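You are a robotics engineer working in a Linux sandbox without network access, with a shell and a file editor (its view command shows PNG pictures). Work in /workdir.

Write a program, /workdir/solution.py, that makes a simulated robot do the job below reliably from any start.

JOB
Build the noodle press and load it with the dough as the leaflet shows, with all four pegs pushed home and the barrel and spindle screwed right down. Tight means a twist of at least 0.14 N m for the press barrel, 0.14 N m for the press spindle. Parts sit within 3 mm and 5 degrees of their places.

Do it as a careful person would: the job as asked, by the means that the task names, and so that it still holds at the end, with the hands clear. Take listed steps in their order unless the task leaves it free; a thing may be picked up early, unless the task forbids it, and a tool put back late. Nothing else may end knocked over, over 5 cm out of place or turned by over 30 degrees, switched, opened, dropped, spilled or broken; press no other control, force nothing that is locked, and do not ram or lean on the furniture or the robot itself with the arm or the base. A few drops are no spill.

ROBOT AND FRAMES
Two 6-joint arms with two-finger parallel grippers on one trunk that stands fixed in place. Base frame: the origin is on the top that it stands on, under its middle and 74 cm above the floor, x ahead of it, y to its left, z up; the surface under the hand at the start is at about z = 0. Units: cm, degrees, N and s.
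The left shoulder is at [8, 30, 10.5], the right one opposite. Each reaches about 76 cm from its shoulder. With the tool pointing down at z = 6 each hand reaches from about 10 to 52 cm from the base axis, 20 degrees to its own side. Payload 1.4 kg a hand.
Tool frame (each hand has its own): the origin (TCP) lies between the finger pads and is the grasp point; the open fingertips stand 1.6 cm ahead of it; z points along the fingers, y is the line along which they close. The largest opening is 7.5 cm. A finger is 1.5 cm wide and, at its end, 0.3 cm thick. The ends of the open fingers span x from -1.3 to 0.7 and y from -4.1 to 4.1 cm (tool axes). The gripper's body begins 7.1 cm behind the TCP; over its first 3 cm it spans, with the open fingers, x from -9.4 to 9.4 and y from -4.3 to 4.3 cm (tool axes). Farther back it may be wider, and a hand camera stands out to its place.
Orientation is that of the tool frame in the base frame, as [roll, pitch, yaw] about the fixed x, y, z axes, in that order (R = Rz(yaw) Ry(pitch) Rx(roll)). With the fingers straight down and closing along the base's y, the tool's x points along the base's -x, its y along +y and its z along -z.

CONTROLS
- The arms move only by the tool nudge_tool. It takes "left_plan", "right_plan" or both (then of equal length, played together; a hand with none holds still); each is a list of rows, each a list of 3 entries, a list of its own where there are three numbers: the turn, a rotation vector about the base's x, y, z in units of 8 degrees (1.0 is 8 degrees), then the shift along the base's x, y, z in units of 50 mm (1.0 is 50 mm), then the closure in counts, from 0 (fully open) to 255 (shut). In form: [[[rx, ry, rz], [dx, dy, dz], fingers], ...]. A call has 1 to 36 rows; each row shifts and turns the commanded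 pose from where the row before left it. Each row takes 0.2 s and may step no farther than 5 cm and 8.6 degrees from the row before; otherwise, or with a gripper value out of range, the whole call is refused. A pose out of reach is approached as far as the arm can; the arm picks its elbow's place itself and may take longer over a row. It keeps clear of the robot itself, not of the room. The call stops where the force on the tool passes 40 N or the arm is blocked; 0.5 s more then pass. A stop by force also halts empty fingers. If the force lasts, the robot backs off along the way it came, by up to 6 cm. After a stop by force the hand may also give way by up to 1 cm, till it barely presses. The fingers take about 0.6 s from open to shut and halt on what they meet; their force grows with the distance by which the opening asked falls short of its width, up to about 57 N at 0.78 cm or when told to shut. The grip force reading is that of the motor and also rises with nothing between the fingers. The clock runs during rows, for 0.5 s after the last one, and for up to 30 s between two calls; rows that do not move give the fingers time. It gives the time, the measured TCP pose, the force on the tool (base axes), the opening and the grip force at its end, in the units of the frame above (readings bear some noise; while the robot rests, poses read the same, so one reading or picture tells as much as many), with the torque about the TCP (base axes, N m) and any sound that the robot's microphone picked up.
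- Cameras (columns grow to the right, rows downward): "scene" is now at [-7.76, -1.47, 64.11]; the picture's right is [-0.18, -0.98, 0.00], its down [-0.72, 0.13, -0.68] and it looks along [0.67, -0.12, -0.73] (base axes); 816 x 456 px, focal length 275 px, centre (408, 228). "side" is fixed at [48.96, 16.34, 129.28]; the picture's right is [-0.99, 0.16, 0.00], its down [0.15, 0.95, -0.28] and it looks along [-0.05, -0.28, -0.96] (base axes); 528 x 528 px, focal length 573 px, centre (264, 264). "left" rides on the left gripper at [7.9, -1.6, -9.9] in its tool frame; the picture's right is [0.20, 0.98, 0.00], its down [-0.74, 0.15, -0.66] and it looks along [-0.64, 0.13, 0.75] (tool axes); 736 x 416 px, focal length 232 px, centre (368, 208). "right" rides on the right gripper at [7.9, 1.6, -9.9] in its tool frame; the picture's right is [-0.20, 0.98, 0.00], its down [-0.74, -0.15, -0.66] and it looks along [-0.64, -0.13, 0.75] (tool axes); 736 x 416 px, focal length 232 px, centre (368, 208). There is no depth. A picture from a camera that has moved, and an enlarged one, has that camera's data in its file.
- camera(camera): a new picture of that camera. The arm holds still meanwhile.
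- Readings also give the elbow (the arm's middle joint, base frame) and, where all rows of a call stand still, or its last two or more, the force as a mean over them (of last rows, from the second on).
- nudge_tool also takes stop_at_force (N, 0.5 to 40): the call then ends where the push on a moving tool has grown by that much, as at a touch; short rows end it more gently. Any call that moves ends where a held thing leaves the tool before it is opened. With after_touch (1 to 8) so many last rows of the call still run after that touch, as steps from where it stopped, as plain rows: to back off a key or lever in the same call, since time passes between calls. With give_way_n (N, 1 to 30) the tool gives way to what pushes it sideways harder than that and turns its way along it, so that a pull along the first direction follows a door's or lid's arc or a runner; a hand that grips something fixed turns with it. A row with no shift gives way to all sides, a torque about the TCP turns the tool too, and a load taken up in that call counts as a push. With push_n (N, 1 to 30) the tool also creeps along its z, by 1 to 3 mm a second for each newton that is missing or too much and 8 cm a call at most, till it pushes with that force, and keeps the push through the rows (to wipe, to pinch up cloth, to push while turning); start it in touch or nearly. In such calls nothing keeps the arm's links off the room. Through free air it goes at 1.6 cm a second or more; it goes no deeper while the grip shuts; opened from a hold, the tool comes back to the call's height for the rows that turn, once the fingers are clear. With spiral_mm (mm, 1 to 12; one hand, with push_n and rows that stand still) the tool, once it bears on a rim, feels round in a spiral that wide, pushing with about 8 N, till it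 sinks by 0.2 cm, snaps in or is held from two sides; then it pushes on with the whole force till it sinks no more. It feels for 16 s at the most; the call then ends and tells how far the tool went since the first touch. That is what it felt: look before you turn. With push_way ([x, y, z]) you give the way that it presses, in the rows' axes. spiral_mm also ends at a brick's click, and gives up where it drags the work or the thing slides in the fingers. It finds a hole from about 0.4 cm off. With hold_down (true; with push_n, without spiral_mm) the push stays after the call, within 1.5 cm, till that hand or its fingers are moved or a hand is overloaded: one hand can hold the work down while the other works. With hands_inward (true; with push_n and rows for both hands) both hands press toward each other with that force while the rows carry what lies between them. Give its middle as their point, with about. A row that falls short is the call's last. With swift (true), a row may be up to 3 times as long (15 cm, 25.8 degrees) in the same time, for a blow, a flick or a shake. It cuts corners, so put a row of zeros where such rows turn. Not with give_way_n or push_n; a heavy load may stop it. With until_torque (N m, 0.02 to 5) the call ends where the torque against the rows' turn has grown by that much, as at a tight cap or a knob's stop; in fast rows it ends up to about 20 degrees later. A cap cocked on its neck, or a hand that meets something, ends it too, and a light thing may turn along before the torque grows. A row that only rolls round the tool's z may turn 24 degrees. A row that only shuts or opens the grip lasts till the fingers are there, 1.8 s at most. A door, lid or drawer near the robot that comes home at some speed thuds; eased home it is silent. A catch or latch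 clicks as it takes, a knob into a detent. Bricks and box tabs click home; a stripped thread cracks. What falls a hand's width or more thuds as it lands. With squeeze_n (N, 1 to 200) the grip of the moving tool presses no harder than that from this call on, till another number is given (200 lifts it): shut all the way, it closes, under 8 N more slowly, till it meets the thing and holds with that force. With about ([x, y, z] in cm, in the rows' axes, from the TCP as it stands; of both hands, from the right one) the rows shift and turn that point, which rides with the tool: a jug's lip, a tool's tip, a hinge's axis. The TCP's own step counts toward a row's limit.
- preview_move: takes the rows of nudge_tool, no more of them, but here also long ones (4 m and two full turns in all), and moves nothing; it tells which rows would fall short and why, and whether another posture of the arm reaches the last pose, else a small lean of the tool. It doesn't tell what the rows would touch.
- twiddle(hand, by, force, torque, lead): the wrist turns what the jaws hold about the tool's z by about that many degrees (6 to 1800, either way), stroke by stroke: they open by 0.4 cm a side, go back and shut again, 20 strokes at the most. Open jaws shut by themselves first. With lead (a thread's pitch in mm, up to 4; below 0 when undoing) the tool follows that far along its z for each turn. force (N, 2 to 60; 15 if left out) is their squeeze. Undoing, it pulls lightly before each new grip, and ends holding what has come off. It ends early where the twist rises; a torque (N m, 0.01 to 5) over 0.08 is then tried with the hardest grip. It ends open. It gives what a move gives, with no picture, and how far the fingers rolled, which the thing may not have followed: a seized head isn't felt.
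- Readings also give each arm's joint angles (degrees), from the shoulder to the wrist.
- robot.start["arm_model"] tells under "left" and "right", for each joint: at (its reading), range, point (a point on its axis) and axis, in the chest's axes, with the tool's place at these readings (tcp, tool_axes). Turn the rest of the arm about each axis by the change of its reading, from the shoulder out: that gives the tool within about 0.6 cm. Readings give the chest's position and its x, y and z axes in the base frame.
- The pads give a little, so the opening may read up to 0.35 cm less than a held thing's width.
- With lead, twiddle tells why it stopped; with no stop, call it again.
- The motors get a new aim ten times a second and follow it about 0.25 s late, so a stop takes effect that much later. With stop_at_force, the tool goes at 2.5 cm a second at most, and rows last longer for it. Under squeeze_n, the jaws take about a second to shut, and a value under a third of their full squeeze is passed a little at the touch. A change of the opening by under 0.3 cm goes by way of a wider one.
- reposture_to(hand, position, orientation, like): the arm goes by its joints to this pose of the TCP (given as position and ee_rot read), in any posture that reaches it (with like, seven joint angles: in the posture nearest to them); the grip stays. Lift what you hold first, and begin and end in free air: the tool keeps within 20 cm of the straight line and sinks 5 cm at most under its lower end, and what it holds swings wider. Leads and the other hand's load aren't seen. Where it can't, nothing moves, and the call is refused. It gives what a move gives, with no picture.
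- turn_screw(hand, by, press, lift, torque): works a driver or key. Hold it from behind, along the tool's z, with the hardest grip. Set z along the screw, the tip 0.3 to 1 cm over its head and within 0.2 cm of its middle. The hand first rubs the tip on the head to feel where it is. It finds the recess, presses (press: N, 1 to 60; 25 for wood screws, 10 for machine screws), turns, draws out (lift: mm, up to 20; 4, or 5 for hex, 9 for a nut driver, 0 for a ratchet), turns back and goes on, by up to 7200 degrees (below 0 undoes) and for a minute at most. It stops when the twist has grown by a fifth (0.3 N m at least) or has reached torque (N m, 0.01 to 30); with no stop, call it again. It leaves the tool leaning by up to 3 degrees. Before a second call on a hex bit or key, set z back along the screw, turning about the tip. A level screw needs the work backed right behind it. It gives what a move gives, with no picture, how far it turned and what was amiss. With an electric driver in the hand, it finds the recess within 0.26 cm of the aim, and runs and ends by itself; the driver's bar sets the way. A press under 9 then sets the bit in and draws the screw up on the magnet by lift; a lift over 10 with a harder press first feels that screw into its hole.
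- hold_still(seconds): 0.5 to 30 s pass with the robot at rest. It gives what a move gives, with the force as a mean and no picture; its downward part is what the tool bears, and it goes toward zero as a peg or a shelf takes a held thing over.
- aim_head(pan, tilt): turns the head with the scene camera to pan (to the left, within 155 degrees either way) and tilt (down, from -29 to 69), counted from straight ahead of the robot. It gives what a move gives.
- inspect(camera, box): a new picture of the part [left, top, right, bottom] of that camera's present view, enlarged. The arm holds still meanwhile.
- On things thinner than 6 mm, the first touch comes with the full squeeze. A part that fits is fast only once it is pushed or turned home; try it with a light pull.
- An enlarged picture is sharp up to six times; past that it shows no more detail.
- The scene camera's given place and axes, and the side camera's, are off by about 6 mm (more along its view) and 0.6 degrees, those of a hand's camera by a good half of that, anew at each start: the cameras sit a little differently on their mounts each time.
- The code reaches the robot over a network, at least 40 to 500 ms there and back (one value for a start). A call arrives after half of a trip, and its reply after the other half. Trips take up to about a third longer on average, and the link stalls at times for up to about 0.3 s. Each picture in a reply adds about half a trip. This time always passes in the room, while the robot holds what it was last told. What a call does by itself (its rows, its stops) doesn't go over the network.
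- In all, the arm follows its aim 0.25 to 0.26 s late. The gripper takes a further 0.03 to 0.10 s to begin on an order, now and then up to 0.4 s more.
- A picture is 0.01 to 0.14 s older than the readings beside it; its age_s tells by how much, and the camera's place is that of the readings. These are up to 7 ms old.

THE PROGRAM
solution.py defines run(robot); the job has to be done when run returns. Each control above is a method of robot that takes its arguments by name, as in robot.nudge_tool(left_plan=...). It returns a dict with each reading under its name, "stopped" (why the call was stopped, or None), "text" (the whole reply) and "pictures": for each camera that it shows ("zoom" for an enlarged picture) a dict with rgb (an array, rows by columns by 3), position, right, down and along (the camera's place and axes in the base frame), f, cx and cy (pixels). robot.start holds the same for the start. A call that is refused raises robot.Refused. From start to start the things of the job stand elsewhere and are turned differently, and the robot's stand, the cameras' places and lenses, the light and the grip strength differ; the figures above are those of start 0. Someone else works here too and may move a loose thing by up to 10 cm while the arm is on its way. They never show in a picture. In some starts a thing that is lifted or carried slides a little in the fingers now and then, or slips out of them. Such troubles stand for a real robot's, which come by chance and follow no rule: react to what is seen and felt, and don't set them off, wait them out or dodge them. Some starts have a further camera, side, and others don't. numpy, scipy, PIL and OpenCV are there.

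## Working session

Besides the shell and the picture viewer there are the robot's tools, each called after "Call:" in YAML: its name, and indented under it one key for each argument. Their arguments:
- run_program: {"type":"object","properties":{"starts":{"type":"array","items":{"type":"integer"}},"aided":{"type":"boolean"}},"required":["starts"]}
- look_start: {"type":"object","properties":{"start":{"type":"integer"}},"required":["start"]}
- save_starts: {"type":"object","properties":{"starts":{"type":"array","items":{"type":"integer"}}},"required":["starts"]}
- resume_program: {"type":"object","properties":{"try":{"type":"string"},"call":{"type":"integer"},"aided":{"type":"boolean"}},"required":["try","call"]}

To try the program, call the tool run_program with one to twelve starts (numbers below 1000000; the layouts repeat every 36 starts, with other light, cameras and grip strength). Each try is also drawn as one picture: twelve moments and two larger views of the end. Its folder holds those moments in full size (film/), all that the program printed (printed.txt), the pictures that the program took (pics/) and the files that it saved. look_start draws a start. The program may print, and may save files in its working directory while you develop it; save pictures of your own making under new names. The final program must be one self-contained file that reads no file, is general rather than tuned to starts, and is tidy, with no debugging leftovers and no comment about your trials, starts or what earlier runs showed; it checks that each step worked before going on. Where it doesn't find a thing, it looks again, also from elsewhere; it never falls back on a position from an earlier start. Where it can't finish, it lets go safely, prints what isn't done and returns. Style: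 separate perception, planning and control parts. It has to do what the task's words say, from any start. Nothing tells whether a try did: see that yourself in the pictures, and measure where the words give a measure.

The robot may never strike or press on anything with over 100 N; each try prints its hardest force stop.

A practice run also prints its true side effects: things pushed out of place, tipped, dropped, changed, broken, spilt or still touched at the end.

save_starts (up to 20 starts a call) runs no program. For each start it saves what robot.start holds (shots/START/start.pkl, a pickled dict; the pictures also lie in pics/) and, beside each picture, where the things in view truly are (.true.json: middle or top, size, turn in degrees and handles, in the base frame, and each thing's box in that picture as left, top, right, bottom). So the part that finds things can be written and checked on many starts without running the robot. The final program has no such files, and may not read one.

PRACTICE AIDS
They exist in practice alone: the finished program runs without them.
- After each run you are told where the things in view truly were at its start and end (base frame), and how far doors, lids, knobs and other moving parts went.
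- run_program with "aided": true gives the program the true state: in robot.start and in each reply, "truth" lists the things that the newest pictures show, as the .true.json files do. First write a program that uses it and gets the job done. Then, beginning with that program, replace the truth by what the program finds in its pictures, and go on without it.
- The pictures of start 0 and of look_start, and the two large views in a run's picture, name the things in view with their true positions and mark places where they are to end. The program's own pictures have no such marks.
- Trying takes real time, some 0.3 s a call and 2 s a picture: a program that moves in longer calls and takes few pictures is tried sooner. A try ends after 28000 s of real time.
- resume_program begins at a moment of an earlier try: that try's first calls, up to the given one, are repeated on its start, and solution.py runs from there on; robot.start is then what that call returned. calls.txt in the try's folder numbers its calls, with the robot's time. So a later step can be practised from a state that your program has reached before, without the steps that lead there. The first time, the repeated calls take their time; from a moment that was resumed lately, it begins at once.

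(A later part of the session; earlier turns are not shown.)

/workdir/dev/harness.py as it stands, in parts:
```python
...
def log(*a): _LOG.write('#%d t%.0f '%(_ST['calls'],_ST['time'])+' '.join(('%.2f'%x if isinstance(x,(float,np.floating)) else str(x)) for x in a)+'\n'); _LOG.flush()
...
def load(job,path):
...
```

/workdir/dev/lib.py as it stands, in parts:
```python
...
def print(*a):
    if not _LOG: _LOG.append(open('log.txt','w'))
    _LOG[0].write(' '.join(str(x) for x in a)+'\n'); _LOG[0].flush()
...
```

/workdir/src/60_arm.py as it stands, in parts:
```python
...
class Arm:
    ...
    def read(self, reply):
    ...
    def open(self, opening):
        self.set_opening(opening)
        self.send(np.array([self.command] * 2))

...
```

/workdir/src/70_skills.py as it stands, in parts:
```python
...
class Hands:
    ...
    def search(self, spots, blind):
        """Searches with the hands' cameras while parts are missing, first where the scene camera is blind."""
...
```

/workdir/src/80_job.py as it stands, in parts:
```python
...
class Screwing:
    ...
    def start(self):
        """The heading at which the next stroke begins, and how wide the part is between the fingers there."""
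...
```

View /workdir/pics/a.jpg

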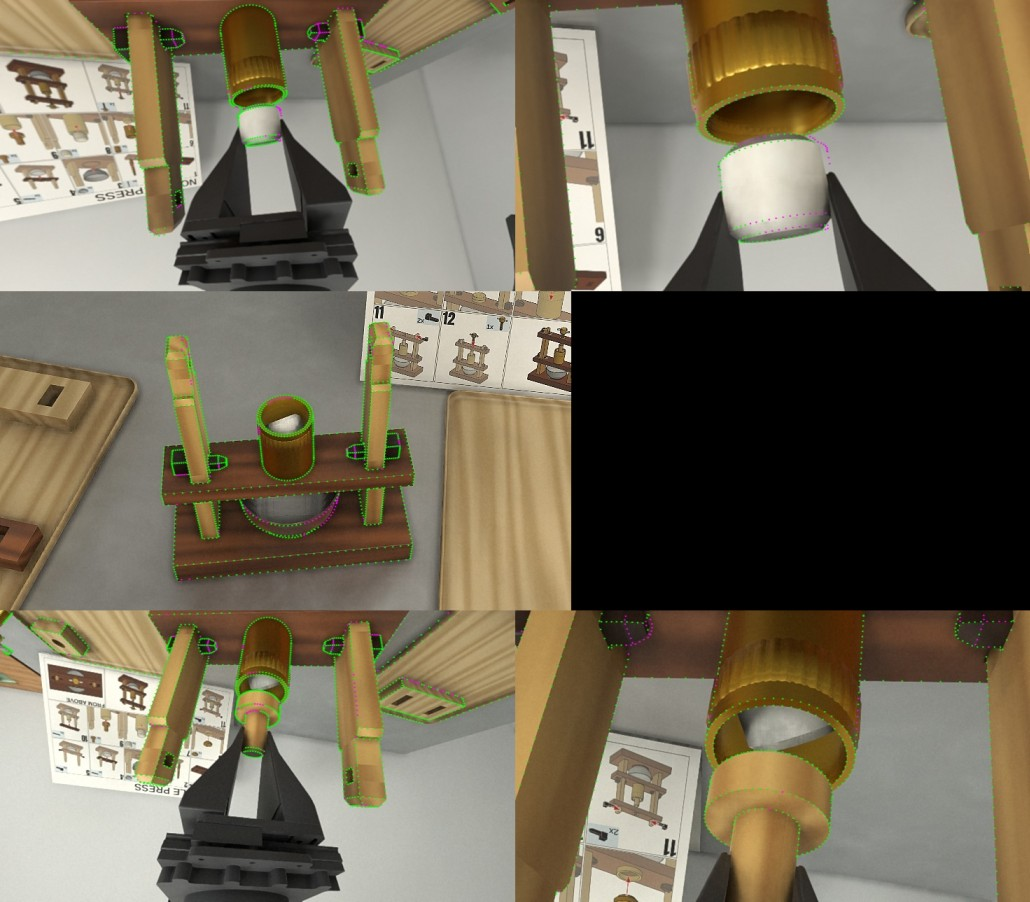

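```bash
cd /workdir; sed -n '/PLAN.* die/,/STATE s06/p' runs/040_start15/log.txt | grep -v "  route\|free\|shake\|FOUND\|REVIEW" | cut -c1-200 | head -48; python - <<'E'
import glob,re,collections
import numpy as np
D=collections.defaultdict(list)
for f in glob.glob('/workdir/runs/0[34][890]_start*/log.txt'):
    if not re.search('03[89]|040',f): continue
    L=open(f).read().splitlines(); cur=None
    for i,l in enumerate(L):
        m=re.search(r'PLAN (left|right) (\w+) .* w([\d.]+) ',l)
        if m: cur=(m[2],float(m[3]))
        if 'PLAN base' in l: cur=('base',7.0)
        m=re.search(r'shut \w+ \(.*\) ([\d.]+) ',l)
        if m and cur:
            n=next((x for x in L[i+1:i+3] if ' mv ' in x and 'F [' in x),None)
            if n:
                F=eval(re.search(r'F (\[.*?\])',n)[1]); M=eval(re.search(r'M (\[.*?\])',n)[1])
                D[cur].append((float(m[1]),F[2],np.hypot(*F[:2]),np.linalg.norm(M)))
            cur=None
for k,v in sorted(D.items()):
    v=np.array(v); print(k,len(v),'op',np.round(np.percentile(v[:,0],[0,5,50,95,100]),2),'Fz',np.round(np.percentile(v[:,1],[0,2,50,98,100]),1),'Fxy',np.round(np.percentile(v[:,2],[50,98,100]),1))
E
```

```text
#318 t648  PLAN right die (18.22 -7.12 -0.05 y-14.9 t0.1) cost 0.9 grip 2 w3.9 tool tilt 30 head 120 put None cpu 0.1
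#321 t654   LOOK k0321 right True q mera=0.79 sure=0.88 tool [-0.09 0.03 -0.07 | -0.0 0.2 0.2] die[-0.10 0.21 -0.05 | -0.0 0.0 0.0]  cpu 0.2
#324 t660    shut right (30,) 3.72 26.00
#328 t669   LOOK k0328 right True q held=0.84 mera=0.77 sure=0.78 tool [-0.00 0.09 -0.05 | -0.0 -0.1 0.2] base[0.08 -0.09 0.06 | -0.2 -0.3 0.1] held [-0.10 -0.02 -0.02 | -0.1 -0.3 0.0] cpu 0.2
#331 t675    mv r CONT (33.52 0.97 13.48 y-169.7 t149.7) miss [0.15 0.09 0.52 | 0.4 -0.6 -0.1] F [1.9, 0.2, 0.6] M [-0.02, 0.01, -0.01] op 3.72 
#331 t675  PUSHED die True dist 0.23
#332 t676    mv r CONT (33.44 0.91 13.81 y-169.6 t150.0) miss [0.07 0.03 0.32 | 0.3 -0.3 -0.1] F [-0.6, -1.4, -1.1] M [-0.01, 0.01, 0.04] op 3.72 
#333 t678    mv r CONT (33.24 0.90 13.66 y-169.3 t150.2) miss [-0.14 0.02 0.15 | 0.1 0.0 0.1] F [0.7, 0.8, -0.5] M [0.02, 0.02, -0.01] op 3.72 
#337 t681   CHECK k0337 die q sure=0.61 sure=0.77 col=0.94 [0.00 0.16 0.17 | 13.5 -1.8 3.8] (0.00 0.16 11.00 y-85.9 t13.6) False
#337 t681 MISHAP Mishap the die does not sit right fit_part < do_step < insist
#349 t688  PLAN right die (33.68 0.93 11.04 y14.7 t13.4) cost 1.6 grip 2 w3.9 tool tilt 17 head 15 put None cpu 0.0
#352 t696   LOOK k0352 right True q mera=0.79 sure=0.85 tool [-0.06 0.09 0.01 | -0.1 -0.2 0.2] die[-0.03 -0.04 -0.02 | -0.2 -0.1 0.0]  cpu 0.2
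#358 t708    shut right (30,) 3.74 27.90
#362 t713   LOOK k0362 right True q held=0.83 mera=0.76 sure=0.80 tool [0.05 -0.02 -0.09 | 0.1 -0.1 0.0] base[-0.02 0.00 0.02 | -0.0 -0.1 0.1] held [-0.06 -0.02 -0.03 | -0.2 -0.2 0.1] cpu 0.2
#366 t721    mv r CONT (33.55 0.89 13.66 y-154.3 t149.4) miss [0.13 0.12 0.65 | 0.4 -0.5 -0.1] F [-0.1, 0.1, 3.2] M [-0.02, 0.09, 0.02] op 3.74 
#366 t721  PUSHED die True dist 0.35
#367 t722    mv r CONT (33.41 0.71 13.85 y-154.2 t149.8) miss [-0.01 -0.07 0.19 | 0.1 -0.2 -0.1] F [-0.1, -0.2, -1.9] M [0.02, -0.01, -0.02] op 3.74 
#368 t724    mv r CONT (33.41 0.69 13.80 y-154.2 t149.9) miss [-0.02 -0.09 0.11 | -0.0 -0.1 -0.2] F [0.0, 0.6, -0.9] M [0.02, 0.0, 0.02] op 3.74 
#372 t727   CHECK k0372 die q sure=0.59 sure=0.78 col=0.92 [0.01 0.19 0.17 | 14.0 2.0 -0.2] (0.01 0.19 11.00 y-75.0 t14.1) False
#372 t727 MISHAP Mishap the die does not sit right fit_part < do_step < insist
#384 t735  PLAN right die (33.67 0.91 11.03 y25.8 t14.1) cost 2.7 grip 2 w3.9 tool tilt 16 head 26 put None cpu 0.0
#387 t743   LOOK k0387 right True q mera=0.79 sure=0.84 tool [-0.08 0.07 0.03 | 0.0 -0.2 0.2] die[-0.05 -0.08 -0.02 | 0.1 -0.2 -0.0]  cpu 0.2
#390 t749    shut right (30,) 3.74 25.30
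#394 t754   LOOK k0394 right True q held=0.83 mera=0.80 sure=0.78 tool [0.03 0.11 -0.07 | -0.1 -0.1 0.1] base[-0.06 0.13 0.05 | -0.1 -0.1 -0.0] held [-0.02 -0.03 -0.11 | 0.2 -0.0 -0.1] cpu 0.2
#397 t760    mv r CONT (33.54 1.08 13.52 y175.4 t149.5) miss [0.07 -0.04 0.64 | 0.3 -0.5 -0.0] F [0.4, 1.1, 2.8] M [0.01, 0.07, 0.02] op 3.74 
#397 t760  PUSHED die True dist 0.35
#398 t762    mv r CONT (33.55 1.07 13.55 y175.4 t149.5) miss [0.08 -0.05 0.02 | 0.3 -0.5 -0.0] F [1.3, -0.7, -2.0] M [-0.01, -0.01, -0.03] op 3.74 
#399 t763    mv r CONT (33.50 1.09 13.56 y175.7 t149.8) miss [0.03 -0.03 0.01 | -0.0 -0.2 0.1] F [0.5, 0.3, 0.0] M [0.02, 0.03, 0.01] op 3.74 
#403 t766   CHECK k0403 die q sure=0.63 sure=0.66 col=0.95 [0.03 0.04 0.05 | 8.6 -3.2 -0.1] (0.03 0.04 10.88 y-105.0 t9.1) False
#403 t766 MISHAP Mishap the die does not sit right fit_part < do_step < insist
#415 t774  PLAN left die (33.76 1.10 10.92 y-4.4 t9.0) cost 5.8 grip 2 w3.9 tool tilt 21 head -20 put None cpu 1.3
#418 t783   LOOK k0418 left True q mera=0.79 sure=0.83 tool [-0.11 -0.14 -0.01 | -0.1 -0.1 -0.2] die[-0.07 -0.02 0.06 | 0.6 4.1 0.0]  cpu 0.2
#422 t792    shut left (30,) 3.76 26.70
#426 t796   LOOK k0426 left True q held=0.84 mera=0.77 sure=0.79 tool [-0.09 -0.10 0.00 | -0.1 -0.0 -0.2] base[0.10 -0.07 0.03 | -0.1 -0.1 0.1] held [-0.02 0.04 -0.07 | -0.1 -0.1 0.1] cpu 0.2
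#431 t807    mv l CONT (33.71 0.99 13.10 y176.0 t149.9) miss [0.12 -0.01 0.24 | -0.1 -0.4 0.1] F [0.6, -0.5, 0.2] M [0.02, -0.01, -0.02] op 3.76 
#431 t807  PUSHED die True dist -0.06
#432 t808    mv l CONT (33.72 1.02 13.15 y176.1 t150.0) miss [0.14 0.02 -0.02 | -0.1 -0.3 0.2] F [0.1, 0.1, -2.3] M [-0.03, -0.03, 0.01] op 3.76 
#433 t810    mv l CONT (33.73 1.03 13.21 y176.1 t150.1) miss [0.14 0.03 0.03 | -0.1 -0.2 0.2] F [1.1, -0.5, 0.0] M [0.01, 0.0, -0.01] op 3.76 
#437 t813   CHECK k0437 die q mera=0.73 sure=0.52 sure=0.85 [0.00 -0.09 -0.14 | 0.1 0.1 -0.0] (0.00 -0.09 10.69 y-105.0 t0.2) True
#437 t813 STATE s06 real 820 rss 390
('barrel', 4.8) 18 op [4.74 4.74 4.78 4.83 4.83] Fz [-4.  -3.9 -3.2 -2.5 -2.5] Fxy [0.7 2.  2.1]
('base', 7.0) 33 op [0.   6.7  6.94 6.96 6.96] Fz [-9.  -8.4 -7.  -4.  -0.7] Fxy [0.8 2.4 2.5]
('beam', 2.0) 1 op [1.97 1.97 1.97 1.97 1.97] Fz [-1.6 -1.6 -1.6 -1.6 -1.6] Fxy [0.1 0.1 0.1]
('beam', 4.2) 22 op [4.14 4.15 4.17 4.18 4.18] Fz [-3.  -3.  -2.2 -1.1 -0.8] Fxy [0.7 1.3 1.3]
('bed', 3.9) 25 op [3.74 3.74 3.76 3.83 3.84] Fz [-3.4 -3.3 -2.3 -0.8 -0.8] Fxy [0.5 1.6 1.8]
('bowl', 0.3) 23 op [0.27 0.27 0.4  0.46 0.5 ] Fz [-2.2 -2.2 -0.9 -0.3 -0.3] Fxy [0.6 2.3 2.4]
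('die', 3.9) 23 op [3.72 3.72 3.74 3.77 4.05] Fz [-2.4 -2.3 -1.7 -0.8 -0.7] Fxy [0.6 1.8 2. ]
('dough', 3.6) 19 op [2.88 3.1  3.27 3.34 3.38] Fz [-1.8 -1.7 -0.6  0.2  0.2] Fxy [0.6 1.5 1.7]
('peg', 0.9) 5 op [0.82 0.82 0.84 1.31 1.43] Fz [-1.7 -1.6 -0.7 -0.3 -0.3] Fxy [0.8 1.4 1.5]
('peg', 1.6) 108 op [1.46 1.46 1.5  1.52 1.82] Fz [-5.8 -1.8 -0.6  0.6  0.8] Fxy [0.6 2.  2.4]
('plunger', 2.0) 30 op [1.86 1.88 1.9  1.92 1.92] Fz [-2.2 -1.7 -0.7  0.3  0.4] Fxy [0.6 1.8 1.9]
('plunger', 3.8) 1 op [3.68 3.68 3.68 3.68 3.68] Fz [-0.6 -0.6 -0.6 -0.6 -0.6] Fxy [0.8 0.8 0.8]
('post', 1.6) 46 op [1.52 1.54 1.55 1.56 1.56] Fz [-3.1 -3.  -1.3 -0.2 -0.1] Fxy [0.6 1.1 1.1]
('post', 3.6) 3 op [3.52 3.52 3.52 3.56 3.57] Fz [-1.6 -1.6 -1.4 -1.  -1. ] Fxy [0.7 1.5 1.6]
('spindle', 3.0) 10 op [2.9  2.9  2.92 2.93 2.93] Fz [-3.4 -3.3 -2.7 -1.6 -1.5] Fxy [1.2 1.7 1.8]
('spindle', 6.0) 2 op [5.93 5.93 5.94 5.95 5.95] Fz [-3.5 -3.5 -2.3 -1.2 -1.2] Fxy [0.7 0.7 0.7]
```

```bash
cd /workdir; cat src/50_room.py; sed -n '/^def hand_shape/,/^def finger_outline/p;/^def spare_height/,/^$/p' src/22_hand.py | head -70
```

```text
# ======================================================================
# Planning: free room and ways through it
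# ======================================================================

class Stuck(Exception):
    """A step can't be done as things stand."""


FOLDED = np.array([-20.0, 78, 72, 90, 0])      # the outer five joints of an arm that is drawn in and up


def arm_balls(model, q, opening):
    """Centres and radii of balls that cover fingertips, fingers, palm and links, for many postures."""
    frames = model.frames(q)
    finger = FINGER_POINTS + np.multiply.outer(np.broadcast_to(opening, len(q)), [[0, 0.5, 0]])
    fingers = apply(frames[6], np.concatenate([finger, finger * [1, -1, 1]], 1))
    tips = np.tile(FINGER_POINTS[:, 2] > -1.5, 2)
    links = np.concatenate([apply(frames[joint], balls[:, :3]) for joint, balls in LINK_BALLS.items()], 1)
    return [(fingers[:, tips], 0.0), (fingers[:, ~tips], 0.0),
            (apply(frames[6], model.palm[:, :3]), model.palm[:, 3]),
            (links, np.concatenate(list(LINK_BALLS.values()))[:, 3])]


def self_gap(linkage, q, opening):
    """How much nearer the robot would let the hand come to the feet, the shoulder and the upper arm."""
    finger = np.array([(-0.3, 0.1, -0.25), (0, 1.7, -5.9), (-4.3, -1.8, -6.4)])
    finger = finger + np.multiply.outer(np.broadcast_to(opening, len(q)), [[0, 0.5, 0]])
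    camera = np.tile([8.5, -2 * linkage.sign, -11.1], (len(q), 1, 1))
    frames = linkage.frames(q)
    centres = apply(frames[6], np.concatenate([finger, finger * [1, -1, 1], camera], 1))
    from_feet = np.min([np.abs(centres - [6, y, 0]) for y in (-30, 30)], 0) - [0, 6.9, 4.5]
    from_shoulder = centres - apply(frames[1], [(0, 0, 0)]) + 0.6 * UP
    from_upper_arm = np.abs(apply(inverse(frames[1]), centres) - 13 * UP) - 13 * UP
    gaps = np.min([np.linalg.norm(np.maximum(from_feet, 0), axis=-1) - 3.7, np.linalg.norm(from_shoulder, axis=-1) - 4.5,
                   np.linalg.norm(np.maximum(from_upper_arm, 0), axis=-1) - 3.8], 0)
    return (gaps - [1.6, 1.5, 4.9, 1.6, 1.5, 4.9, 2.2]).min(1)


def arm_shape(model, q):
    """An arm's bulk as convex solids."""
    _, (fingers, _), (palm, radii), _ = arm_balls(model, q[None], OPEN)
    frames = model.frames(q)
    groups = [(apply(frames[joint], balls[:, :3]), balls[:, 3]) for joint, balls in LINK_BALLS.items()]
    tips = apply(frames[6], [(0, side * 4.1, 1.6) for side in (-1, 1)])
    groups += [(palm[0], radii), (np.r_[fingers[0], tips], np.zeros(len(fingers[0]) + 2))]
    rays = unit([ray for ray in itertools.product((-1, 0, 1), repeat=3) if any(ray)])
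    shape = Shape()
    for centres, radii in groups:
        outermost = np.argmax(centres @ rays.T + radii[:, None], 0)
        shape.solid(centres[outermost] + (radii[outermost, None] + 0.2) * rays)
    return shape


class Room:
    """The room that one arm has. Its fingers may touch the handled thing, which stands on floor."""
    LEAST = np.array([0.03, 0.25, 0.35, 1.0])
    WANTED = np.array([0.8, 1.3, 1.8, 3.0])
    CRUISING = np.array([2.5, 8.0])      # gap to things and height above the table on the way

    def __init__(self, model, bodies, handled=(), floor=0.0):
        self.model, self.floor = model, floor
        self.others, self.handled = Obstacles(bodies), Obstacles(handled)

    def gaps(self, q, opening):
        """The gaps of fingertips, fingers, palm and links to things, and their heights."""
        groups = arm_balls(self.model, q, opening)
        gaps = np.stack([self.others.gap(*group) for group in groups], 1)
        gaps[:, 2] = np.minimum(gaps[:, 2], self_gap(self.model.linkage, q, opening) - 0.15)
        for k in (2, 3):
            gaps[:, k] = np.minimum(gaps[:, k], self.handled.gap(*groups[k]))
        (palm, radii), (links, thickness) = groups[2:]
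        upper_arm = len(LINK_BALLS[1])
        apart = np.linalg.norm(palm[:, :, None] - links[:, None, :upper_arm], axis=-1)
        gaps[:, 3] = np.minimum(gaps[:, 3], (apart - radii[:, None] - thickness[:upper_arm]).min((1, 2)))
        return gaps, np.stack([(centres[..., 2] - radii).min(1) for centres, radii in groups], 1)

    def reach_cost(self, tools):
        q = self.model.solve(tools)
        margin = self.model.linkage.margin(q)
        near = np.maximum(margin, 0)
        return q, np.where(margin > 0, 2 * np.exp(-near / 7) + 3 * np.exp(-near / 2), np.inf)

    def cost(self, tools, opening):
        """How cramped the arm is with its tool at each of these poses; infinite where it can't be."""
        q, cost = self.reach_cost(tools)
        reached = np.isfinite(cost)
        if reached.any():
            gaps, heights = self.gaps(q[reached], np.broadcast_to(opening, cost.shape)[reached])
            heights -= self.floor
            heights[:, 0] += np.where(heights[:, 0] > 0.05, 1, -1)
            gaps = np.minimum(gaps, heights)
            cramped = 3 * np.sum(np.maximum(1 - gaps / self.WANTED, 0) ** 2, 1)
            cost[reached] += np.where((gaps < self.LEAST).any(1), np.inf, cramped)
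        return cost

    def leeway(self, q, opening, load):
        """The least gap and height of the arm and of the points that it carries in its tool's frame."""
        gaps, heights = self.gaps(q, opening)
        leeway = np.c_[gaps.min(1), heights.min(1)]
        if load is not None:
            points = apply(self.model.tool(q), load)
            leeway = np.minimum(leeway, np.c_[self.others.gap(points), points[..., 2].min(1)])
        return leeway

    def way_out(self, T, opening, load=None):
        """The end of the best straight move, up or back, that gets the tool clear of things."""
        backward = -T[:3, 2]
        flat = unit(backward * [1, 1, 0] + 0.05 * UP)
        best = -np.inf, T
        for direction in unit([UP, UP + backward, backward, flat + backward, flat]):
            tools = shift(np.outer(np.arange(0, 9.1, 0.75), direction)) @ T
            q, cost = self.reach_cost(tools)
            count = np.isfinite(np.cumsum(cost[1:])).sum() + 1
            if count > 1 and np.isfinite(q[0]).all():
                gaps, heights = self.leeway(q[:count], opening, load).T
                worst = np.minimum.accumulate(np.minimum(gaps - min(gaps[0], 1.0), 0))
                scores = 6 * worst + gaps + 0.3 * np.minimum(heights, self.CRUISING[1])
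                best = max(best, (scores.max(), tools[scores.argmax()]), key=lambda pair: pair[0])
        return best[1]

    def detours(self, start, goal, count, wild, random):
        """Postures beside the straight way. Unless wild, they leave the tool's tilt as it is."""
        linkage = self.model.linkage
        line = start + np.clip(random.uniform(-0.3, 1.3, (count, 1)), 0, 1) * (goal - start)
        tools = linkage.tool(line)
        offsets = (random.normal(size=(count, 3)) * [0.7, 0.7, 0.5] + 0.7 * UP) * random.uniform(2, 18, (count, 1))
        nodes = linkage.solve(shift(offsets) @ tools)
        folded = np.c_[line[:, 0], np.tile(FOLDED, (count, 1))]
        nodes = np.where(np.isfinite(nodes), nodes, line)
        nodes += min(1, 3 * wild) * random.random((count, 1)) ** 2 * (folded - nodes)
        return nodes + wild * random.normal(size=nodes.shape) * random.random((count, 1)) * [25, 25, 30, 45, 45, 70]

    def exits(self, start):
        """Postures that lie straight above, behind and around one."""
        T = self.model.linkage.tool(start)
        rays = (rot_z(np.arange(0, 360, 45))[:, None] @ rot_y([-10, -45]))[..., :3, 0].reshape(-1, 3)
        q = self.model.linkage.solve(shift(np.r_[8 * rays, [4 * UP, 9 * UP, 15 * UP, -8 * T[:3, 2]]]) @ T)
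        return q[np.isfinite(q).all(1)]

    def route(self, start, goal, opening, load=None):
        """Postures that lead from start to goal with room to spare, on straight lines of the joints."""
        linkage = self.model.linkage
        ends = np.array([start, goal])
        end_leeway = self.leeway(ends, opening, load)
        least_margin = min(linkage.margin(ends).min(), 5) - 1
        random = np.random.default_rng(0)

        def free(q):
            away = np.linalg.norm((q[:, None] - ends) * JOINT_SCALE, axis=-1)
            needed = np.minimum(self.CRUISING, (end_leeway + away[..., None] * [0.15, 0.5 * slack]).min(1))
            return np.all(self.leeway(q, opening, load) > needed * slack - 0.25, 1) & (linkage.margin(q) > least_margin)

        for count, slack, wild in ((40, 1.0, 0), (100, 0.8, 0.15), (200, 0.6, 0.4), (400, 0.4, 1)):
            if free(joint_line(start, goal)).all():
                return ends
            trees = [Tree(end, free, self.exits(end)) for end in ends]
            for k, target in enumerate(self.detours(start, goal, count, wild, random)):
                one, other = trees[::-1] if k % 2 else trees
                one.grow(target)
                if other.grow(one.nodes[-1]):
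                    return shortened(trees[0].last_branch()[::-1] + trees[1].last_branch()[1:], free)
        raise Stuck('there is no free way for the arm')


JOINT_SCALE = np.array([0.7, 0.7, 0.6, 0.35, 0.35, 0.2])      # about how many cm a degree moves the hand


def joint_line(a, b):
    return np.linspace(a, b, int(length((b - a) * JOINT_SCALE) / 1.3) + 3)


class Tree:
    """Postures that are linked to a root by free lines."""

    def __init__(self, root, free, first_targets):
        self.nodes, self.parents, self.free = [root], [None], free
        for target in first_targets:
            self.grow(target, 0)

    def grow(self, target, parent=None):
        """Goes from the nearest node toward a target as far as the way is free; tells whether it gets there."""
        if parent is None:
            parent = np.linalg.norm((np.array(self.nodes) - target) * JOINT_SCALE, axis=1).argmin()
        line = joint_line(self.nodes[parent], target)
        steps = np.cumprod(self.free(line[1:])).sum()
        arrived = steps == len(line) - 1
        if arrived or steps > 2:
            for step in list(range(6, steps - 2, 6)) + [steps if arrived else steps - 1]:
                self.nodes.append(line[step])
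                self.parents.append(parent)
                parent = len(self.nodes) - 1
        return arrived

    def last_branch(self):
        branch = [len(self.nodes) - 1]
        while self.parents[branch[-1]] is not None:
            branch.append(self.parents[branch[-1]])
        return [self.nodes[k] for k in branch]


def shortened(way, free):
    """The way without the corners that can be cut."""
    for _ in range(2):
        fine, way = np.concatenate([joint_line(a, b)[:-1:4] for a, b in zip(way, way[1:])] + [way[-1:]]), way[:1]
        at, way = 0, list(way)
        while at < len(fine) - 1:
            at = next((k for k in range(len(fine) - 1, at + 1, -1) if free(joint_line(fine[at], fine[k])).all()), at + 1)
            way.append(fine[at])
        way.reverse()
    return np.array(way)
def hand_shape(opening):
    """The hand's bulk, as far as it hides things from cameras."""
    shape = Shape().block((-9.5, -4.4, -8.2), (0.8, 4.4, -6.2)).block((-7.6, -3.2, -20), (-1.2, 3.2, -8.2))
    for side in (-1, 1):
        for outline in (FINGER_FRONT[:2] + FINGER_BACK[:3], FINGER_FRONT[1:] + FINGER_BACK[2:]):
            shape.solid([(x, side * (opening / 2 + t * k), z) for x, z, t in outline for k in (0, 1)])
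    return shape


def _finger_points():
    """Points on the edges of the finger on the side of +y, with the hand shut."""
    chains = [along([(x, k * t, z) for x, z, t in edge], spacing)
              for edge, spacing in ((FINGER_FRONT, 1.0), (FINGER_BACK, 1.1)) for k in (0, 1)]
    chains.append(along([(0.6, 2.5, -6), (-9.4, 2.5, -6)], 1.5))
    chains.append(along([(-1.0, 0.75, -1.0), (-3.0, 1.7, -3.6), (-5.0, 2.3, -5.0)], 1.3))
    return np.concatenate(chains)


FINGER_POINTS = _finger_points()
PALM_BALLS = np.concatenate([      # x, y, z, radius
    along([(0, -3.6, -7.2, 1), (0, 3.6, -7.2, 1), (-8.7, 3.6, -7.2, 1), (-8.7, -3.6, -7.2, 1),
           (-1.5, -3.6, -7.2, 1)], 2),
    along([(-4.4, 0, -10, 3.3), (-4.4, 0, -17, 3.3)], 2.5), [(-8, 0, -9.2, 2)]])
LINK_BALLS = {      # by the joint that carries them
    1: along([(0, 0, 13, 4.3), (-1, 0, 26.4, 5.2)], 5),
    2: along([(-5, 0, 1, 4.8), (-6, 0, 12, 3.9), (-6, 0, 24.5, 3.9)], 4),
    3: np.array([(0, 0, 3.5, 4.0), (0, 0, 7.4, 3.8), (-4.5, 0, 7.4, 3.9), (-7.5, 0, 7.4, 3.9)])}
CAMERA_PLACE = np.array([7.9, 1.6, -9.9])      # on the right hand; the left one is its mirror image


def camera_balls(place):
    """Balls round a hand camera at this place in the tool frame, and round its stalk."""
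    centre = np.asarray(place) + [0.7, 0, -0.8]
    return np.r_[along([(0, 0, -11.8, 0.9), np.r_[centre + [-1.5, 0, -0.3], 0.9]], 2), [np.r_[centre, 1.7]]]


def spare_height(T, opening):
def spare_height(T, opening):
    """How much lower a hand with its tool at T could be over a surface; only the fingertips may come close."""
    """How much lower a hand with its tool at T could be over a surface; only the fingertips may come close."""
    finger = np.c_[FINGER_POINTS + [0, opening / 2, 0], np.where(FINGER_POINTS[:, 2] > -1.5, -0.3, 0)]
    finger = np.c_[FINGER_POINTS + [0, opening / 2, 0], np.where(FINGER_POINTS[:, 2] > -1.5, -0.3, 0)]
    balls = np.r_[finger, finger * [1, -1, 1, 1], PALM_BALLS, camera_balls(CAMERA_PLACE * [1, 0, 1])]
    balls = np.r_[finger, finger * [1, -1, 1, 1], PALM_BALLS, camera_balls(CAMERA_PLACE * [1, 0, 1])]
    return np.min(apply(T, balls[:, :3])[:, 2] - balls[:, 3]) - 0.38
    return np.min(apply(T, balls[:, :3])[:, 2] - balls[:, 3]) - 0.38



class Linkage:
    """One arm's six joints, as its motors read them."""
    LOW = np.array([-148.0, -88, 2, -88, 2, -118])
    HIGH = np.array([173.0, 118, 175, 88, 178, 118])
    UPPER_ARM, FOREARM, WRIST = 26.4, np.array([-6, 0, 24.5]), 7.4
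    TOOL = np.array([4.4, 0, 16.62])
    CROOK = np.arctan2(6, 24.5) / RAD

    def __init__(self, side):
        self.sign = 1 if side == 'left' else -1
        self.foot = np.array([6, 30 * self.sign, 10.5])

    def frames(self, q):
        """The frame behind each joint, and the tool's, for one posture or many."""
        q, s = np.asarray(q, float), self.sign
        frames = [shift(self.foot) @ rot_z(-s * q[..., 0])]
        for link in (shift(2, 0, 0) @ rot_y(q[..., 1]), shift(0, 0, self.UPPER_ARM) @ rot_y(q[..., 2]),
                     shift(self.FOREARM) @ rot_y(q[..., 3]), shift(0, 0, self.WRIST) @ rot_x(s * (90 - q[..., 4])),
                     rot_z(-s * q[..., 5]), shift(self.TOOL)):
            frames.append(frames[-1] @ link)
        return frames
```

```bash
cd /workdir; for r in 19 25; do grep -B7 "fell short.*release" runs/040_start$r/log.txt | cut -c1-200; done; grep -B3 "fell short" runs/040_start24/log.txt | cut -c1-250 | head -8; grep -B6 "cannot be fitted" runs/040_start25/log.txt | cut -c1-220; sed -n '/^#396 /,/^#446 /p' runs/040_start22/log.txt | grep -v "route\|free\|shake" | cut -c1-200
```

```text
#333 t748    mv shake [-0.01 0.03 -0.01 | 0.1 -0.1 -0.1] off 0.04
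#334 t751    mv r CONT (30.29 -0.05 15.90 y-175.6 t144.7) miss [-0.07 -0.03 0.33 | 0.0 -0.1 -0.1] F [0.8, 1.3, 0.0] M [-0.01, 0.14, 0.04] op 4.79 
#334 t751  PUSHED barrel True dist 0.59
#335 t754    mv r CONT (30.36 0.18 15.93 y164.5 t145.1) miss [-0.00 0.07 0.22 | 0.0 0.2 -0.1] F [-0.2, -1.0, -4.6] M [0.11, -0.11, -0.01] op 4.79 
#336 t756    mv r CONT (30.41 0.26 15.96 y164.6 t145.2) miss [0.04 0.13 0.04 | -0.1 0.4 -0.1] F [-0.1, -1.6, -3.7] M [0.15, -0.01, 0.09] op 4.79 
#337 t757    mv r CONT (30.44 0.24 15.98 y164.4 t145.2) miss [0.05 0.11 0.00 | -0.1 0.5 -0.2] F [-0.3, -1.2, -1.8] M [0.15, -0.13, 0.01] op 4.79 
#339 t760 TEXT ['right hand out of reach, approached as far as the arm can: row 6 (row 6: joint 4 at its end (1 is at the shoulder); short by 0.6 cm and 1.0 degrees)']
#339 t760 MISHAP Mishap the arm fell short of a pose send < follow < trace < slide < release < let_go < fit_part < do_step < insist
#406 t730    mv r CONT (28.83 0.18 16.25 y177.7 t144.4) miss [-0.02 0.04 0.40 | 0.1 -0.0 -0.2] F [-0.2, 0.3, -0.7] M [0.11, 0.14, 0.05] op 4.76 
#406 t730  PUSHED barrel True dist 0.64
#407 t733    mv r CONT (28.88 0.32 16.20 y163.5 t144.2) miss [-0.01 -0.04 0.15 | 0.0 -0.2 0.6] F [0.3, -0.7, -3.3] M [0.01, 0.09, 0.06] op 4.76 
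#408 t734    mv r CONT (28.82 0.37 16.21 y163.2 t144.2) miss [-0.06 -0.00 0.01 | 0.0 -0.2 0.3] F [0.5, -0.1, -2.3] M [-0.02, 0.15, 0.01] op 4.76 
#409 t735    mv r CONT (28.87 0.37 16.22 y162.9 t144.2) miss [-0.04 -0.00 -0.02 | -0.2 0.0 -0.1] F [-0.4, -1.1, -1.9] M [0.23, 0.05, 0.02] op 4.76 
#411 t738 TEXT ['right hand out of reach, approached as far as the arm can: row 5 (row 5: joint 4 at its end (1 is at the shoulder); short by 0.5 cm and 0.0 degrees)']
#412 t738 TEXT ['right hand out of reach, approached as far as the arm can: row 1 (row 1: joint 4 at its end (1 is at the shoulder); short by 0.8 cm and 1.0 degrees)']
#412 t738 MISHAP Mishap the arm fell short of a pose send < follow < trace < slide < release < let_go < fit_part < do_step < insist
#777 t1575    mv r free (28.10 -48.95 17.17 y70.0 t170.5) miss [-0.90 0.28 0.27 | 1.1 1.1 -0.2] F [-0.2, 0.5, -0.7] M [0.03, -0.01, -0.03] op 7.49 
#778 t1575   FOUND [] cpu 0.1
#779 t1577 TEXT ['right hand out of reach, approached as far as the arm can: row 7 (row 7: joint 4 at its end (1 is at the shoulder); short by 1.0 cm and 1.0 degrees)']
#779 t1577 MISHAP Mishap the arm fell short of a pose send < follow < go < travel < search < take_stock < insist
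--
#1006 t2015 TEXT ['right hand out of reach, approached as far as the arm can: row 29 (row 29: joint 4 at its end (1 is at the shoulder); short by 1.6 cm and 6.0 degrees)']
#1007 t2016 TEXT ['right hand out of reach, approached as far as the arm can: row 3 (row 3: joint 4 at its end (1 is at the shoulder); short by 0.9 cm and 3.0 degrees)']
#1008 t2018 TEXT ['right hand out of reach, approached as far as the arm can: row 3 (row 3: joint 4 at its end (1 is at the shoulder); short by 0.6 cm and 2.0 degrees)']
#91 t177    mv l CONT (29.35 -8.07 11.00 y-176.5 t111.4) miss [0.66 -0.01 0.99 | -1.0 -3.5 2.2] F [-2.0, 0.1, 9.1] M [0.01, -0.07, 0.17] op 1.50 
#91 t177  WIGGLE first post 2.37 dist 3.45
#92 t179    mv l CONT (29.41 -8.12 10.87 y-175.3 t110.4) miss [0.72 -0.07 2.22 | -1.4 -4.4 2.2] F [-2.4, 0.6, 13.5] M [0.18, 0.06, 0.18] op 1.50 
#92 t179  PUSHED first post False dist 3.36
#93 t180    mv l free (29.43 -8.04 11.11 y-176.9 t112.7) miss [0.73 0.01 0.27 | -1.0 -2.1 2.0] F [0.4, -0.2, 5.7] M [-0.01, -0.1, 0.17] op 1.50 
#95 t180   LOOK k0095 left True q held=0.59 mera=0.75 sure=0.65 tool [0.01 -0.03 0.09 | -0.1 -0.3 0.1] base[0.07 0.04 0.00 | -0.1 0.0 -0.2] held [1.38 -0.03 -1.23 | -0.1 22.2 -1.1] cpu 0.3
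#95 t180 MISHAP Mishap the first post cannot be fitted as it is held insert < fit_part < do_step < insist
#396 t748   LOOK k0396 right True q held=0.70 mera=0.80 sure=0.82 tool [-0.01 0.07 0.01 | 0.0 -0.1 0.2] base[0.05 -0.06 0.02 | -0.1 -0.0 -0.2] held [-0.08 0.02 -0.07 | -0.2 0.1 0.2] cpu 0.2
#400 t751   LOOK k0400 right True q held=0.73 mera=0.79 sure=0.84 tool [0.07 -0.03 -0.03 | -0.0 -0.0 -0.1] base[-0.07 0.04 0.01 | -0.0 -0.0 0.2] held [0.01 0.00 -0.00 | 0.0 -0.1 -0.0] cpu 0.2
#402 t756 STOPPED stopped in row 7 (right hand): the held thing left the tool; the commanded pose is now the measured one
#403 t758 MISHAP Mishap stopped in row 7 (right hand): the held thing left the tool; the commanded pose is now the measured one send < follow < trace < slide < push_in < insert < fit_part < do_step < 
#412 t765   REVIEW missing ['dough'] cpu 0.4
#412 t765   FOUND [] cpu 2.3
#413 t765   CHECK k0413 dough True
#413 t765  PLAN right plunger (20.00 15.15 -0.03 y28.0 t0.1) cost 0.6 grip 3 w2.0 tool tilt 45 head 103 put None cpu 0.1
#416 t775   LOOK k0416 right True q mera=0.79 sure=0.86 tool [0.09 -0.02 -0.04 | 0.2 -0.0 -0.2] plunger[-0.04 -0.04 -0.02 | 0.0 0.1 -0.0]  cpu 0.1
#422 t786    shut right (25,) 1.86 25.80
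#426 t794   LOOK k0426 right True q held=0.84 mera=0.79 sure=0.82 tool [-0.03 0.09 -0.00 | 0.1 -0.0 0.2] base[0.07 -0.01 0.01 | -0.0 -0.0 -0.1] held [-0.04 -0.02 0.05 | 0.1 0.1 -0.1] cpu 0.2
#430 t802    mv r CONT (33.20 10.62 19.55 y-151.6 t134.0) miss [0.01 0.16 0.19 | 0.4 -0.4 0.2] F [-0.2, 0.2, 1.0] M [-0.02, 0.03, 0.0] op 1.86 
#430 t802  PUSHED plunger True dist -0.11
#431 t803    mv r CONT (33.18 10.53 19.83 y-151.6 t134.1) miss [-0.01 0.06 0.17 | 0.3 -0.3 0.2] F [0.6, 1.5, 0.6] M [0.01, 0.0, 0.01] op 1.86 
#432 t804    mv r CONT (33.12 10.44 19.70 y-151.2 t134.8) miss [-0.07 -0.02 0.04 | -0.3 0.1 0.2] F [0.2, -1.1, -0.7] M [-0.01, -0.03, 0.02] op 1.86 
#436 t808   CHECK k0436 plunger q mera=0.77 sure=0.74 sure=0.85 [-0.05 0.02 -0.09 | 0.2 -0.0 -0.0] (-0.05 0.02 15.04 y-75.0 t0.2) True
#436 t808 STATE s09 real 867 rss 560
#436 t808  PLAN left beam (29.21 31.44 -0.01 y172.3 t0.0) cost 4.3 grip 2 w4.2 tool tilt 20 head -8 put (13.00 -3.50 0.00 y80.0 t0.0) cpu 0.6
#439 t817   LOOK k0439 left True q mera=0.80 sure=0.87 tool [0.03 0.08 -0.06 | 0.0 0.0 0.1] beam[0.10 0.01 -0.04 | -0.0 0.1 -0.0]  cpu 0.1
#443 t824    shut left (200.0,) 4.18 52.80
#445 t831 STOPPED stopped in row 10 (left hand): the held thing left the tool; the commanded pose is now the measured one
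#446 t834 MISHAP Mishap stopped in row 10 (left hand): the held thing left the tool; the commanded pose is now the measured one send < follow < go < travel < put_down < make < take_for < fit_part < do
```

```bash
cd /workdir; python - <<'E'
import json,glob,pickle,numpy as np,collections
D=collections.defaultdict(list)
for n in range(26):
    th={}
    for f in glob.glob(f'shots/{n}/pics/*.true.json'):
        for t in json.load(open(f))['things']: th[(t['name'],tuple(t['centre']))]=t
    tr={t['name']:t for t in th.values() if 'tray' in t['name']}
    for t in th.values():
        if t.get('tilt',0)>3: print(n,t['name'],t['centre'],'tilt',t['tilt'])
        if t['foot_top_z'][0]>0.7: print(n,t['name'],t['centre'],'foot',t['foot_top_z'])
        T=tr.get('fittings tray')
        if T and 'tray' not in t['name']:
            a=np.radians(T['yaw']); d=np.array(t['centre'][:2])-T['centre'][:2]
            D[t['name']].append((round(d[0]*np.cos(a)+d[1]*np.sin(a)),round(-d[0]*np.sin(a)+d[1]*np.cos(a)),round((t['yaw']-T['yaw'])%360/3)*3))
for k,v in D.items(): print(k,[x for x in collections.Counter(v).most_common(5) if x[1]>1])
s=pickle.load(open('shots/0/start.pkl','rb'))
print([(j['range']) for j in s['arm_model']['left']['joints']] if 'joints' in s['arm_model']['left'] else s['arm_model']['left'])
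E
sed -n '/def margin/,/^$/p' src/22_hand.py; sed -n '/^class Obstacles/,$p' src/20_shapes.py; grep -n "ASKEW\|slack\|\.slack" dev/harness.py
```

```text
17 press spindle [43.4, -59.2, 2.1] tilt 88
press base []
press post []
steel bowl [((-5, 10, 0), 5)]
press bed []
noodle die []
rice dough [((8, -2, 0), 3)]
press plunger []
press beam []
press peg [((0, -9, 0), 8), ((6, -9, 180), 4), ((0, -14, 0), 2)]
press barrel [((0, -2, 0), 7)]
press spindle []
{'at': [0.5, 4.07, 0.0, 99.39, 77.12, 89.78, 0.46], 'range': [[-148.0, 173.0], [-88.0, 118.0], [0.0, 0.0], [2.0, 175.0], [-88.0, 88.0], [2.0, 178.0], [-118.0, 118.0]], 'point': [[6.0, 30.0, -4.09], [8.0, 29.98, 0.0], [8.0, 29.98, 0.0], [9.87, 29.96, 26.34], [35.09, 29.74, 26.47], [38.97, 29.71, 19.03], [34.98, 29.73, 15.54]], 'axis': [[0.0, 0.0, -1.0], [0.0087, 1.0, 0.0], [0.0, 0.0, 0.0], [0.0087, 1.0, 0.0], [0.0087, 1.0, 0.0], [0.9999, -0.0087, -0.0101], [0.0102, 0.0037, 0.9999]], 'slides': [False, False, False, False, False, False, False], 'tcp': [30.45, 29.69, 2.49], 'tool_axes': [[-1.0, 0.0007, 0.0102], [0.0007, 1.0, -0.0038], [-0.0102, -0.0037, -0.9999]]}
    def margin(self, q):
        """Degrees left to the nearest limit or singular posture."""
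        lean = np.cumsum(q[..., 1:4], -1) * RAD
        out = (2 + self.UPPER_ARM * np.sin(lean[..., 0]) + self.WRIST * np.sin(lean[..., 2])
               + length(self.FOREARM) * np.sin(lean[..., 1] - self.CROOK * RAD))
        free = np.minimum(q - self.LOW, self.HIGH - q).min(-1)
        free = np.min([free, q[..., 2] - self.CROOK - 10, 2 * (out - 9), 84 - abs(q[..., 4] - 90)], 0)
        return np.nan_to_num(free, nan=-99.0)

class Obstacles:
    """Convex solids in the base frame."""
    FAR = 3.0

    def __init__(self, bodies):
        corners = [apply(T, points) for shape, T in bodies for points in shape.corners]
        self.planes = [planes @ inverse(T) for shape, T in bodies for planes in shape.planes]
        self.low = np.array([points.min(0) for points in corners]).reshape(-1, 3)
        self.high = np.array([points.max(0) for points in corners]).reshape(-1, 3)

    def gap(self, centres, radii=0.0):
        """For each row of balls, the least gap to the solids, up to FAR."""
        gaps = np.full(len(centres), self.FAR)
        reach = self.FAR + np.max(radii)
        low, high = centres.min(1) - reach, centres.max(1) + reach
        near = np.all((low[:, None] < self.high) & (high[:, None] > self.low), -1)
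        for k in np.flatnonzero(near.any(0)):
            rows, planes = near[:, k], self.planes[k].astype(np.float32)
            points = centres[rows].astype(np.float32)
            outside = (planes[:, :3] @ points.reshape(-1, 3).T + planes[:, 3:]).max(0).reshape(len(points), -1)
            gaps[rows] = np.minimum(gaps[rows], (outside - radii).min(1))
        return gaps
```

```bash
cd /workdir; rm -rf /tmp/src_040; cp -r src /tmp/src_040; cat dev/harness.py | sed -n 1,200p | cut -c1-220
```

```text
# ---- dev harness ----
import pickle as _pk, time as _tm, os as _os, traceback as _tb, builtins as _bi
np.set_printoptions(precision=2,suppress=True,linewidth=220)
cv2.setNumThreads(1)
_LOG=open('log.txt','w'); _T0=_tm.time(); _ST=dict(calls=0,time=0,last=None,pic=0)
def log(*a): _LOG.write('#%d t%.0f '%(_ST['calls'],_ST['time'])+' '.join(('%.2f'%x if isinstance(x,(float,np.floating)) else str(x)) for x in a)+'\n'); _LOG.flush()
def ps(T): return '(%.2f %.2f %.2f y%.1f t%.1f)'%(*T[:3,3],yaw_of(T),tilt_of(T))
def dv(A,B): s=step_between(A,B); return '[%.2f %.2f %.2f | %.1f %.1f %.1f]'%(*s[3:],*(s[:3]/RAD))
class Rob:
    def __init__(s,r): s.r=r; s.start=r.start; s.Refused=r.Refused; _ST['last']=r.start; _ST['time']=r.start['time']
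    def __getattr__(s,n):
        def f(**k):
            out=getattr(s.r,n)(**k); _ST['calls']+=1
            if 'time' in out: _ST['time']=out['time']
            if 'left_position' in out: _ST['last']=out
            if out.get('truth'): _ST['truth']=out['truth']
            if out.get('stopped'): log('STOPPED',out['stopped'])
            snd=[l for l in out.get('text','').split('\n') if 'sound' in l.lower() or 'hear' in l.lower()]
            snd+=[l for l in out.get('text','').split('\n') if l and not l.startswith(('left_','right_','time','chest','head','left joints allow','right joints allow','{'))]
            snd=[l for l in snd if not (out.get('stopped') and l.startswith(out['stopped'][:20]))]
            if snd and n=='nudge_tool': log('TEXT',snd)
            return out
        return f
def wrapm(cls,name,after=None,before=None):
    f=getattr(cls,name)
    def g(self,*a,**k):
        if before: before(self,*a,**k)
        t=_tm.process_time(); r=f(self,*a,**k)
        if after: after(self,r,_tm.process_time()-t,*a,**k)
        return r
    setattr(cls,name,g)
def _fl(self,r,dt,postures,pace=1.0,free=True,**k):
    L=_ST['last']; log('   mv',self.side[0],'free' if free else 'CONT',ps(self.tool),'miss',dv(self.model.tool(self.aim),self.tool),'F',L[self.side+'_wrist_force'],'M',L[self.side+'_wrist_torque'],'op %.2f'%self.opening,
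wrapm(Arm,'follow',_fl)
wrapm(Arm,'shut',lambda s,r,dt,*a: log('   shut',s.side,a,s.opening,_ST['last'][s.side+'_finger_force']))
_FITS=[]; _fit0=fit
def fit(sights,*a,**k):
    r=_fit0(sights,*a,**k); _FITS.extend(s for s in sights if s.view.size[0]<1000); del _FITS[:-120]; return r
def overlay(name,views):
    ims=[]
    for v in views:
        im=v.rgb.copy(); last={}
        for s in _FITS:
            if s.view.rgb is v.rgb and hasattr(s,'points'): last[(id(s.shape),)+tuple(np.round(s.pose.T[:2,3]/3))]=s
        for s in last.values():
            if len(s.points):
                for p,w in zip(s.view.project(apply(s.pose.T,s.points)),s.support): cv2.circle(im,(int(p[0]*16),int(p[1]*16)),8,(0,255,0) if w>.5 else (255,0,255),-1,cv2.LINE_AA,4)
        ims.append(im)
    cv2.imwrite(name+'.jpg',np.concatenate(ims,1)[...,::-1],[cv2.IMWRITE_JPEG_QUALITY,92])
def _lb(self,arm,thing=None,*a,**k): _ST['b']=(arm.tool,thing.T if thing else None,arm.held.T if arm.held else None); _ST['q']=[]
def _la(self,r,dt,arm,thing=None,*a,**k):
    b=_ST['b']; n='k%04d'%_ST['calls']
    log('  LOOK',n,arm.side,r,'q',' '.join(_ST['q']),'tool',dv(b[0],arm.tool),(thing.kind.name+dv(b[1],thing.T)) if thing else '',('held '+dv(b[2],arm.held.T)) if arm.held and b[2] is not None else '','cpu %.1f'%dt)
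    overlay(n,self.views)
wrapm(Eyes,'look',_la,_lb)
wrapm(Eyes,'look_from_head',lambda s,r,dt,arm,f:(_ST['q'].append('HEAD %s'%[round(x.quality(),2) for x in _FITS[-2:]]),_la(s,r,dt,arm)),lambda s,arm,f:_lb(s,arm))
for _n in ('measure_held','place_camera','measure'):
    wrapm(Eyes,_n,(lambda n: lambda s,r,dt,*a,**k: _ST.setdefault('q',[]).append('%s=%.2f'%(n[-4:],r[0] if isinstance(r,tuple) else r)))(_n))
wrapm(Eyes,'calibrate_fingers',lambda s,r,dt,arm: log('  fingers',arm.side,r,dv(ArmModel(arm.side).mount,arm.model.mount)))
wrapm(Finder,'find',lambda s,r,dt,*a,**k: log('  FOUND',[(t.kind.name,ps(t.T)) for t in r] if len(r)<6 else len(r),'cpu %.1f'%dt))
def _mv(s,m,dt,*a): m.arm and log(' PLAN',m.arm.side,m.part.kind.name,ps(m.part.T),'cost %.1f'%m.cost,'grip',([g.pose is m.take.grip.pose for g in m.part.kind.grips+m.part.kind.spare]+[True]).index(True),'w%.1f'%m.take.g
wrapm(Planner,'next_move',_mv); wrapm(Planner,'move_off_site',_mv)
wrapm(Planner,'choose_site',lambda s,r,dt: log(' SITE',ps(s.site),'cpu %.1f'%dt))
wrapm(Room,'route',lambda s,r,dt,*a,**k: log('   route',len(r),'cpu %.1f'%dt) if len(r)>2 else None)
_KINDS={k.name:k for k in list(KIT)+[FRAME_TRAY,FITTINGS_TRAY]}
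def dump(job,name):
    th=lambda t:(t.kind.name,t.T)
    d=dict(things=[th(t) for t in job.world.things],site=job.planner.site,scene=job.eyes.scene.T if job.eyes.scene else None,calls=_ST['calls'],seated=[(s.name,T) for s,T in job.world.seated.items()],left=len(job.steps_l
      arms=[dict({k:v for k,v in vars(a).items() if isinstance(v,(np.ndarray,int,float,bool))},model={k:v for k,v in vars(a.model).items() if k!='linkage'},held=th(a.held) if a.held else None,grip=tuple(a.grip) if a.grip
    _pk.dump({n:(v.rgb.shape,v.f,v.centre) for n,v in job.eyes.lenses.items()},open('lenses.pkl','wb'))
    _pk.dump(d,open('st_%s.pkl'%name,'wb')); log('STATE',name,'real %.0f'%(_tm.time()-_T0),'rss',__import__('resource').getrusage(0).ru_maxrss//1024)
def load(job,path):
    d=_pk.load(open(path,'rb')); mk=lambda t:Thing(_KINDS[t[0]],t[1])
    job.world.things[:]=[mk(t) for t in d['things']]; job.planner.site=d['site']; job.eyes.scene=Estimate(d['scene']); _ST['calls']=d['calls']
    job.steps_left=LEAFLET_ORDER[14-d.get('left',14-len(d['seated'])):]
    for n,T in d['seated']: job.world.set_seat([s for s in LEAFLET_ORDER if s.name==n][0],T)
    S0=_pk.load(open(_os.path.dirname(path)+'/lenses.pkl','rb')) if _os.path.exists(_os.path.dirname(path)+'/lenses.pkl') else {}
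    for n,(sh,f,c) in S0.items(): job.eyes.lenses[n]=View(dict(rgb=np.zeros(sh,np.uint8),f=f,cx=c[0]+.5,cy=c[1]+.5),job.eyes.scene)
    for a,x in zip(job.arms,d['arms']):
        vars(a.model).update(x.pop('model')); h=x.pop('held'); g=x.pop('grip'); vars(a).update(x); a.held=mk(h) if h else None; a.grip=Grip(*g) if g else None; pass
def resume(job):
    "finds the saved state whose arm postures are those of robot.start"
    import glob
    if job.robot.start['time']<1: return None
    start=_os.getcwd().split('_start')[-1].split('_')[0]; best=[]
    for f in glob.glob('/workdir/runs/*_start%s*/st_*.pkl'%start):
        d=_pk.load(open(f,'rb')); best.append((round(sum(np.abs(a.q-x['q']).max() for a,x in zip(job.arms,d['arms'])),1),f))
    e,f=min(best); load(job,f); log('RESUMED',f,e); return f.split('st_')[-1][:-4]
Job.report=staticmethod(lambda e: log('MISHAP',type(e).__name__,e,' < '.join(f.name for f in _tb.extract_tb(e.__traceback__)[::-1] if f.name!='g')))
wrapm(Finder,'review',lambda s,r,dt: log('  REVIEW missing',[k.name for k in s.world.missing()],'cpu %.1f'%dt) or cv2.imwrite('v%04d.jpg'%_ST['calls'],s.view.rgb[...,::-1]))
wrapm(Arm,'shake_loose',lambda s,r,dt: log('   mv shake',dv(s.model.tool(s.aim),s.tool),'off %.2f'%s.off(s.model.tool(s.aim))))
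def _se(s,r,dt,arm,seat,place,*a): n='k%04d'%_ST['calls']; log('  CHECK',n,seat.name,'q',' '.join(_ST.get('q',[])[-3:]),*((dv(place,r),ps(r),seat.holds(r)) if r is not None else ('NONE',))); overlay(n,s.views)
wrapm(Eyes,'look_at_seat',_se)
wrapm(Eyes,'dough_in_barrel',lambda s,r,dt: (log('  CHECK k%04d dough'%_ST['calls'],r),overlay('k%04d'%_ST['calls'],s.views)))
wrapm(Eyes,'hand_views',lambda s,r,dt,*a: setattr(s,'views',r))
wrapm(Eyes,'head_view',lambda s,r,dt,*a: setattr(s,'views',[r]))
wrapm(Builder,'stroke',lambda s,r,dt,sc,sq: log('STROKE',sc.seat.name,'sq',sq,'h',sc.height(),'head',sc.heading()-sc.last,'twist',r,ps(s.press.T)))
wrapm(Builder,'push_in',lambda s,r,dt,f: log(' PUSHED',f.seat.name,r,'dist',f.distance()))
wrapm(Builder,'wiggle',lambda s,r,dt,f,d: log(' WIGGLE',f.seat.name,d,'dist',f.distance()))
wrapm(Planner,'move_along',lambda s,m,dt,way: log(' PLAN base',m.arm.side,'cost',m.cost,len(m.put),'of',len(way),'tilt %.0f'%(180-tilt_of(m.take.tool)),ps(way[0]),ps(way[-1]),'cpu %.1f'%dt))
wrapm(Finder,'looks_like',lambda s,r,dt,t,si: _ST.setdefault('q',[]).append('col=%.2f'%r) if si.shape is None else None)
```

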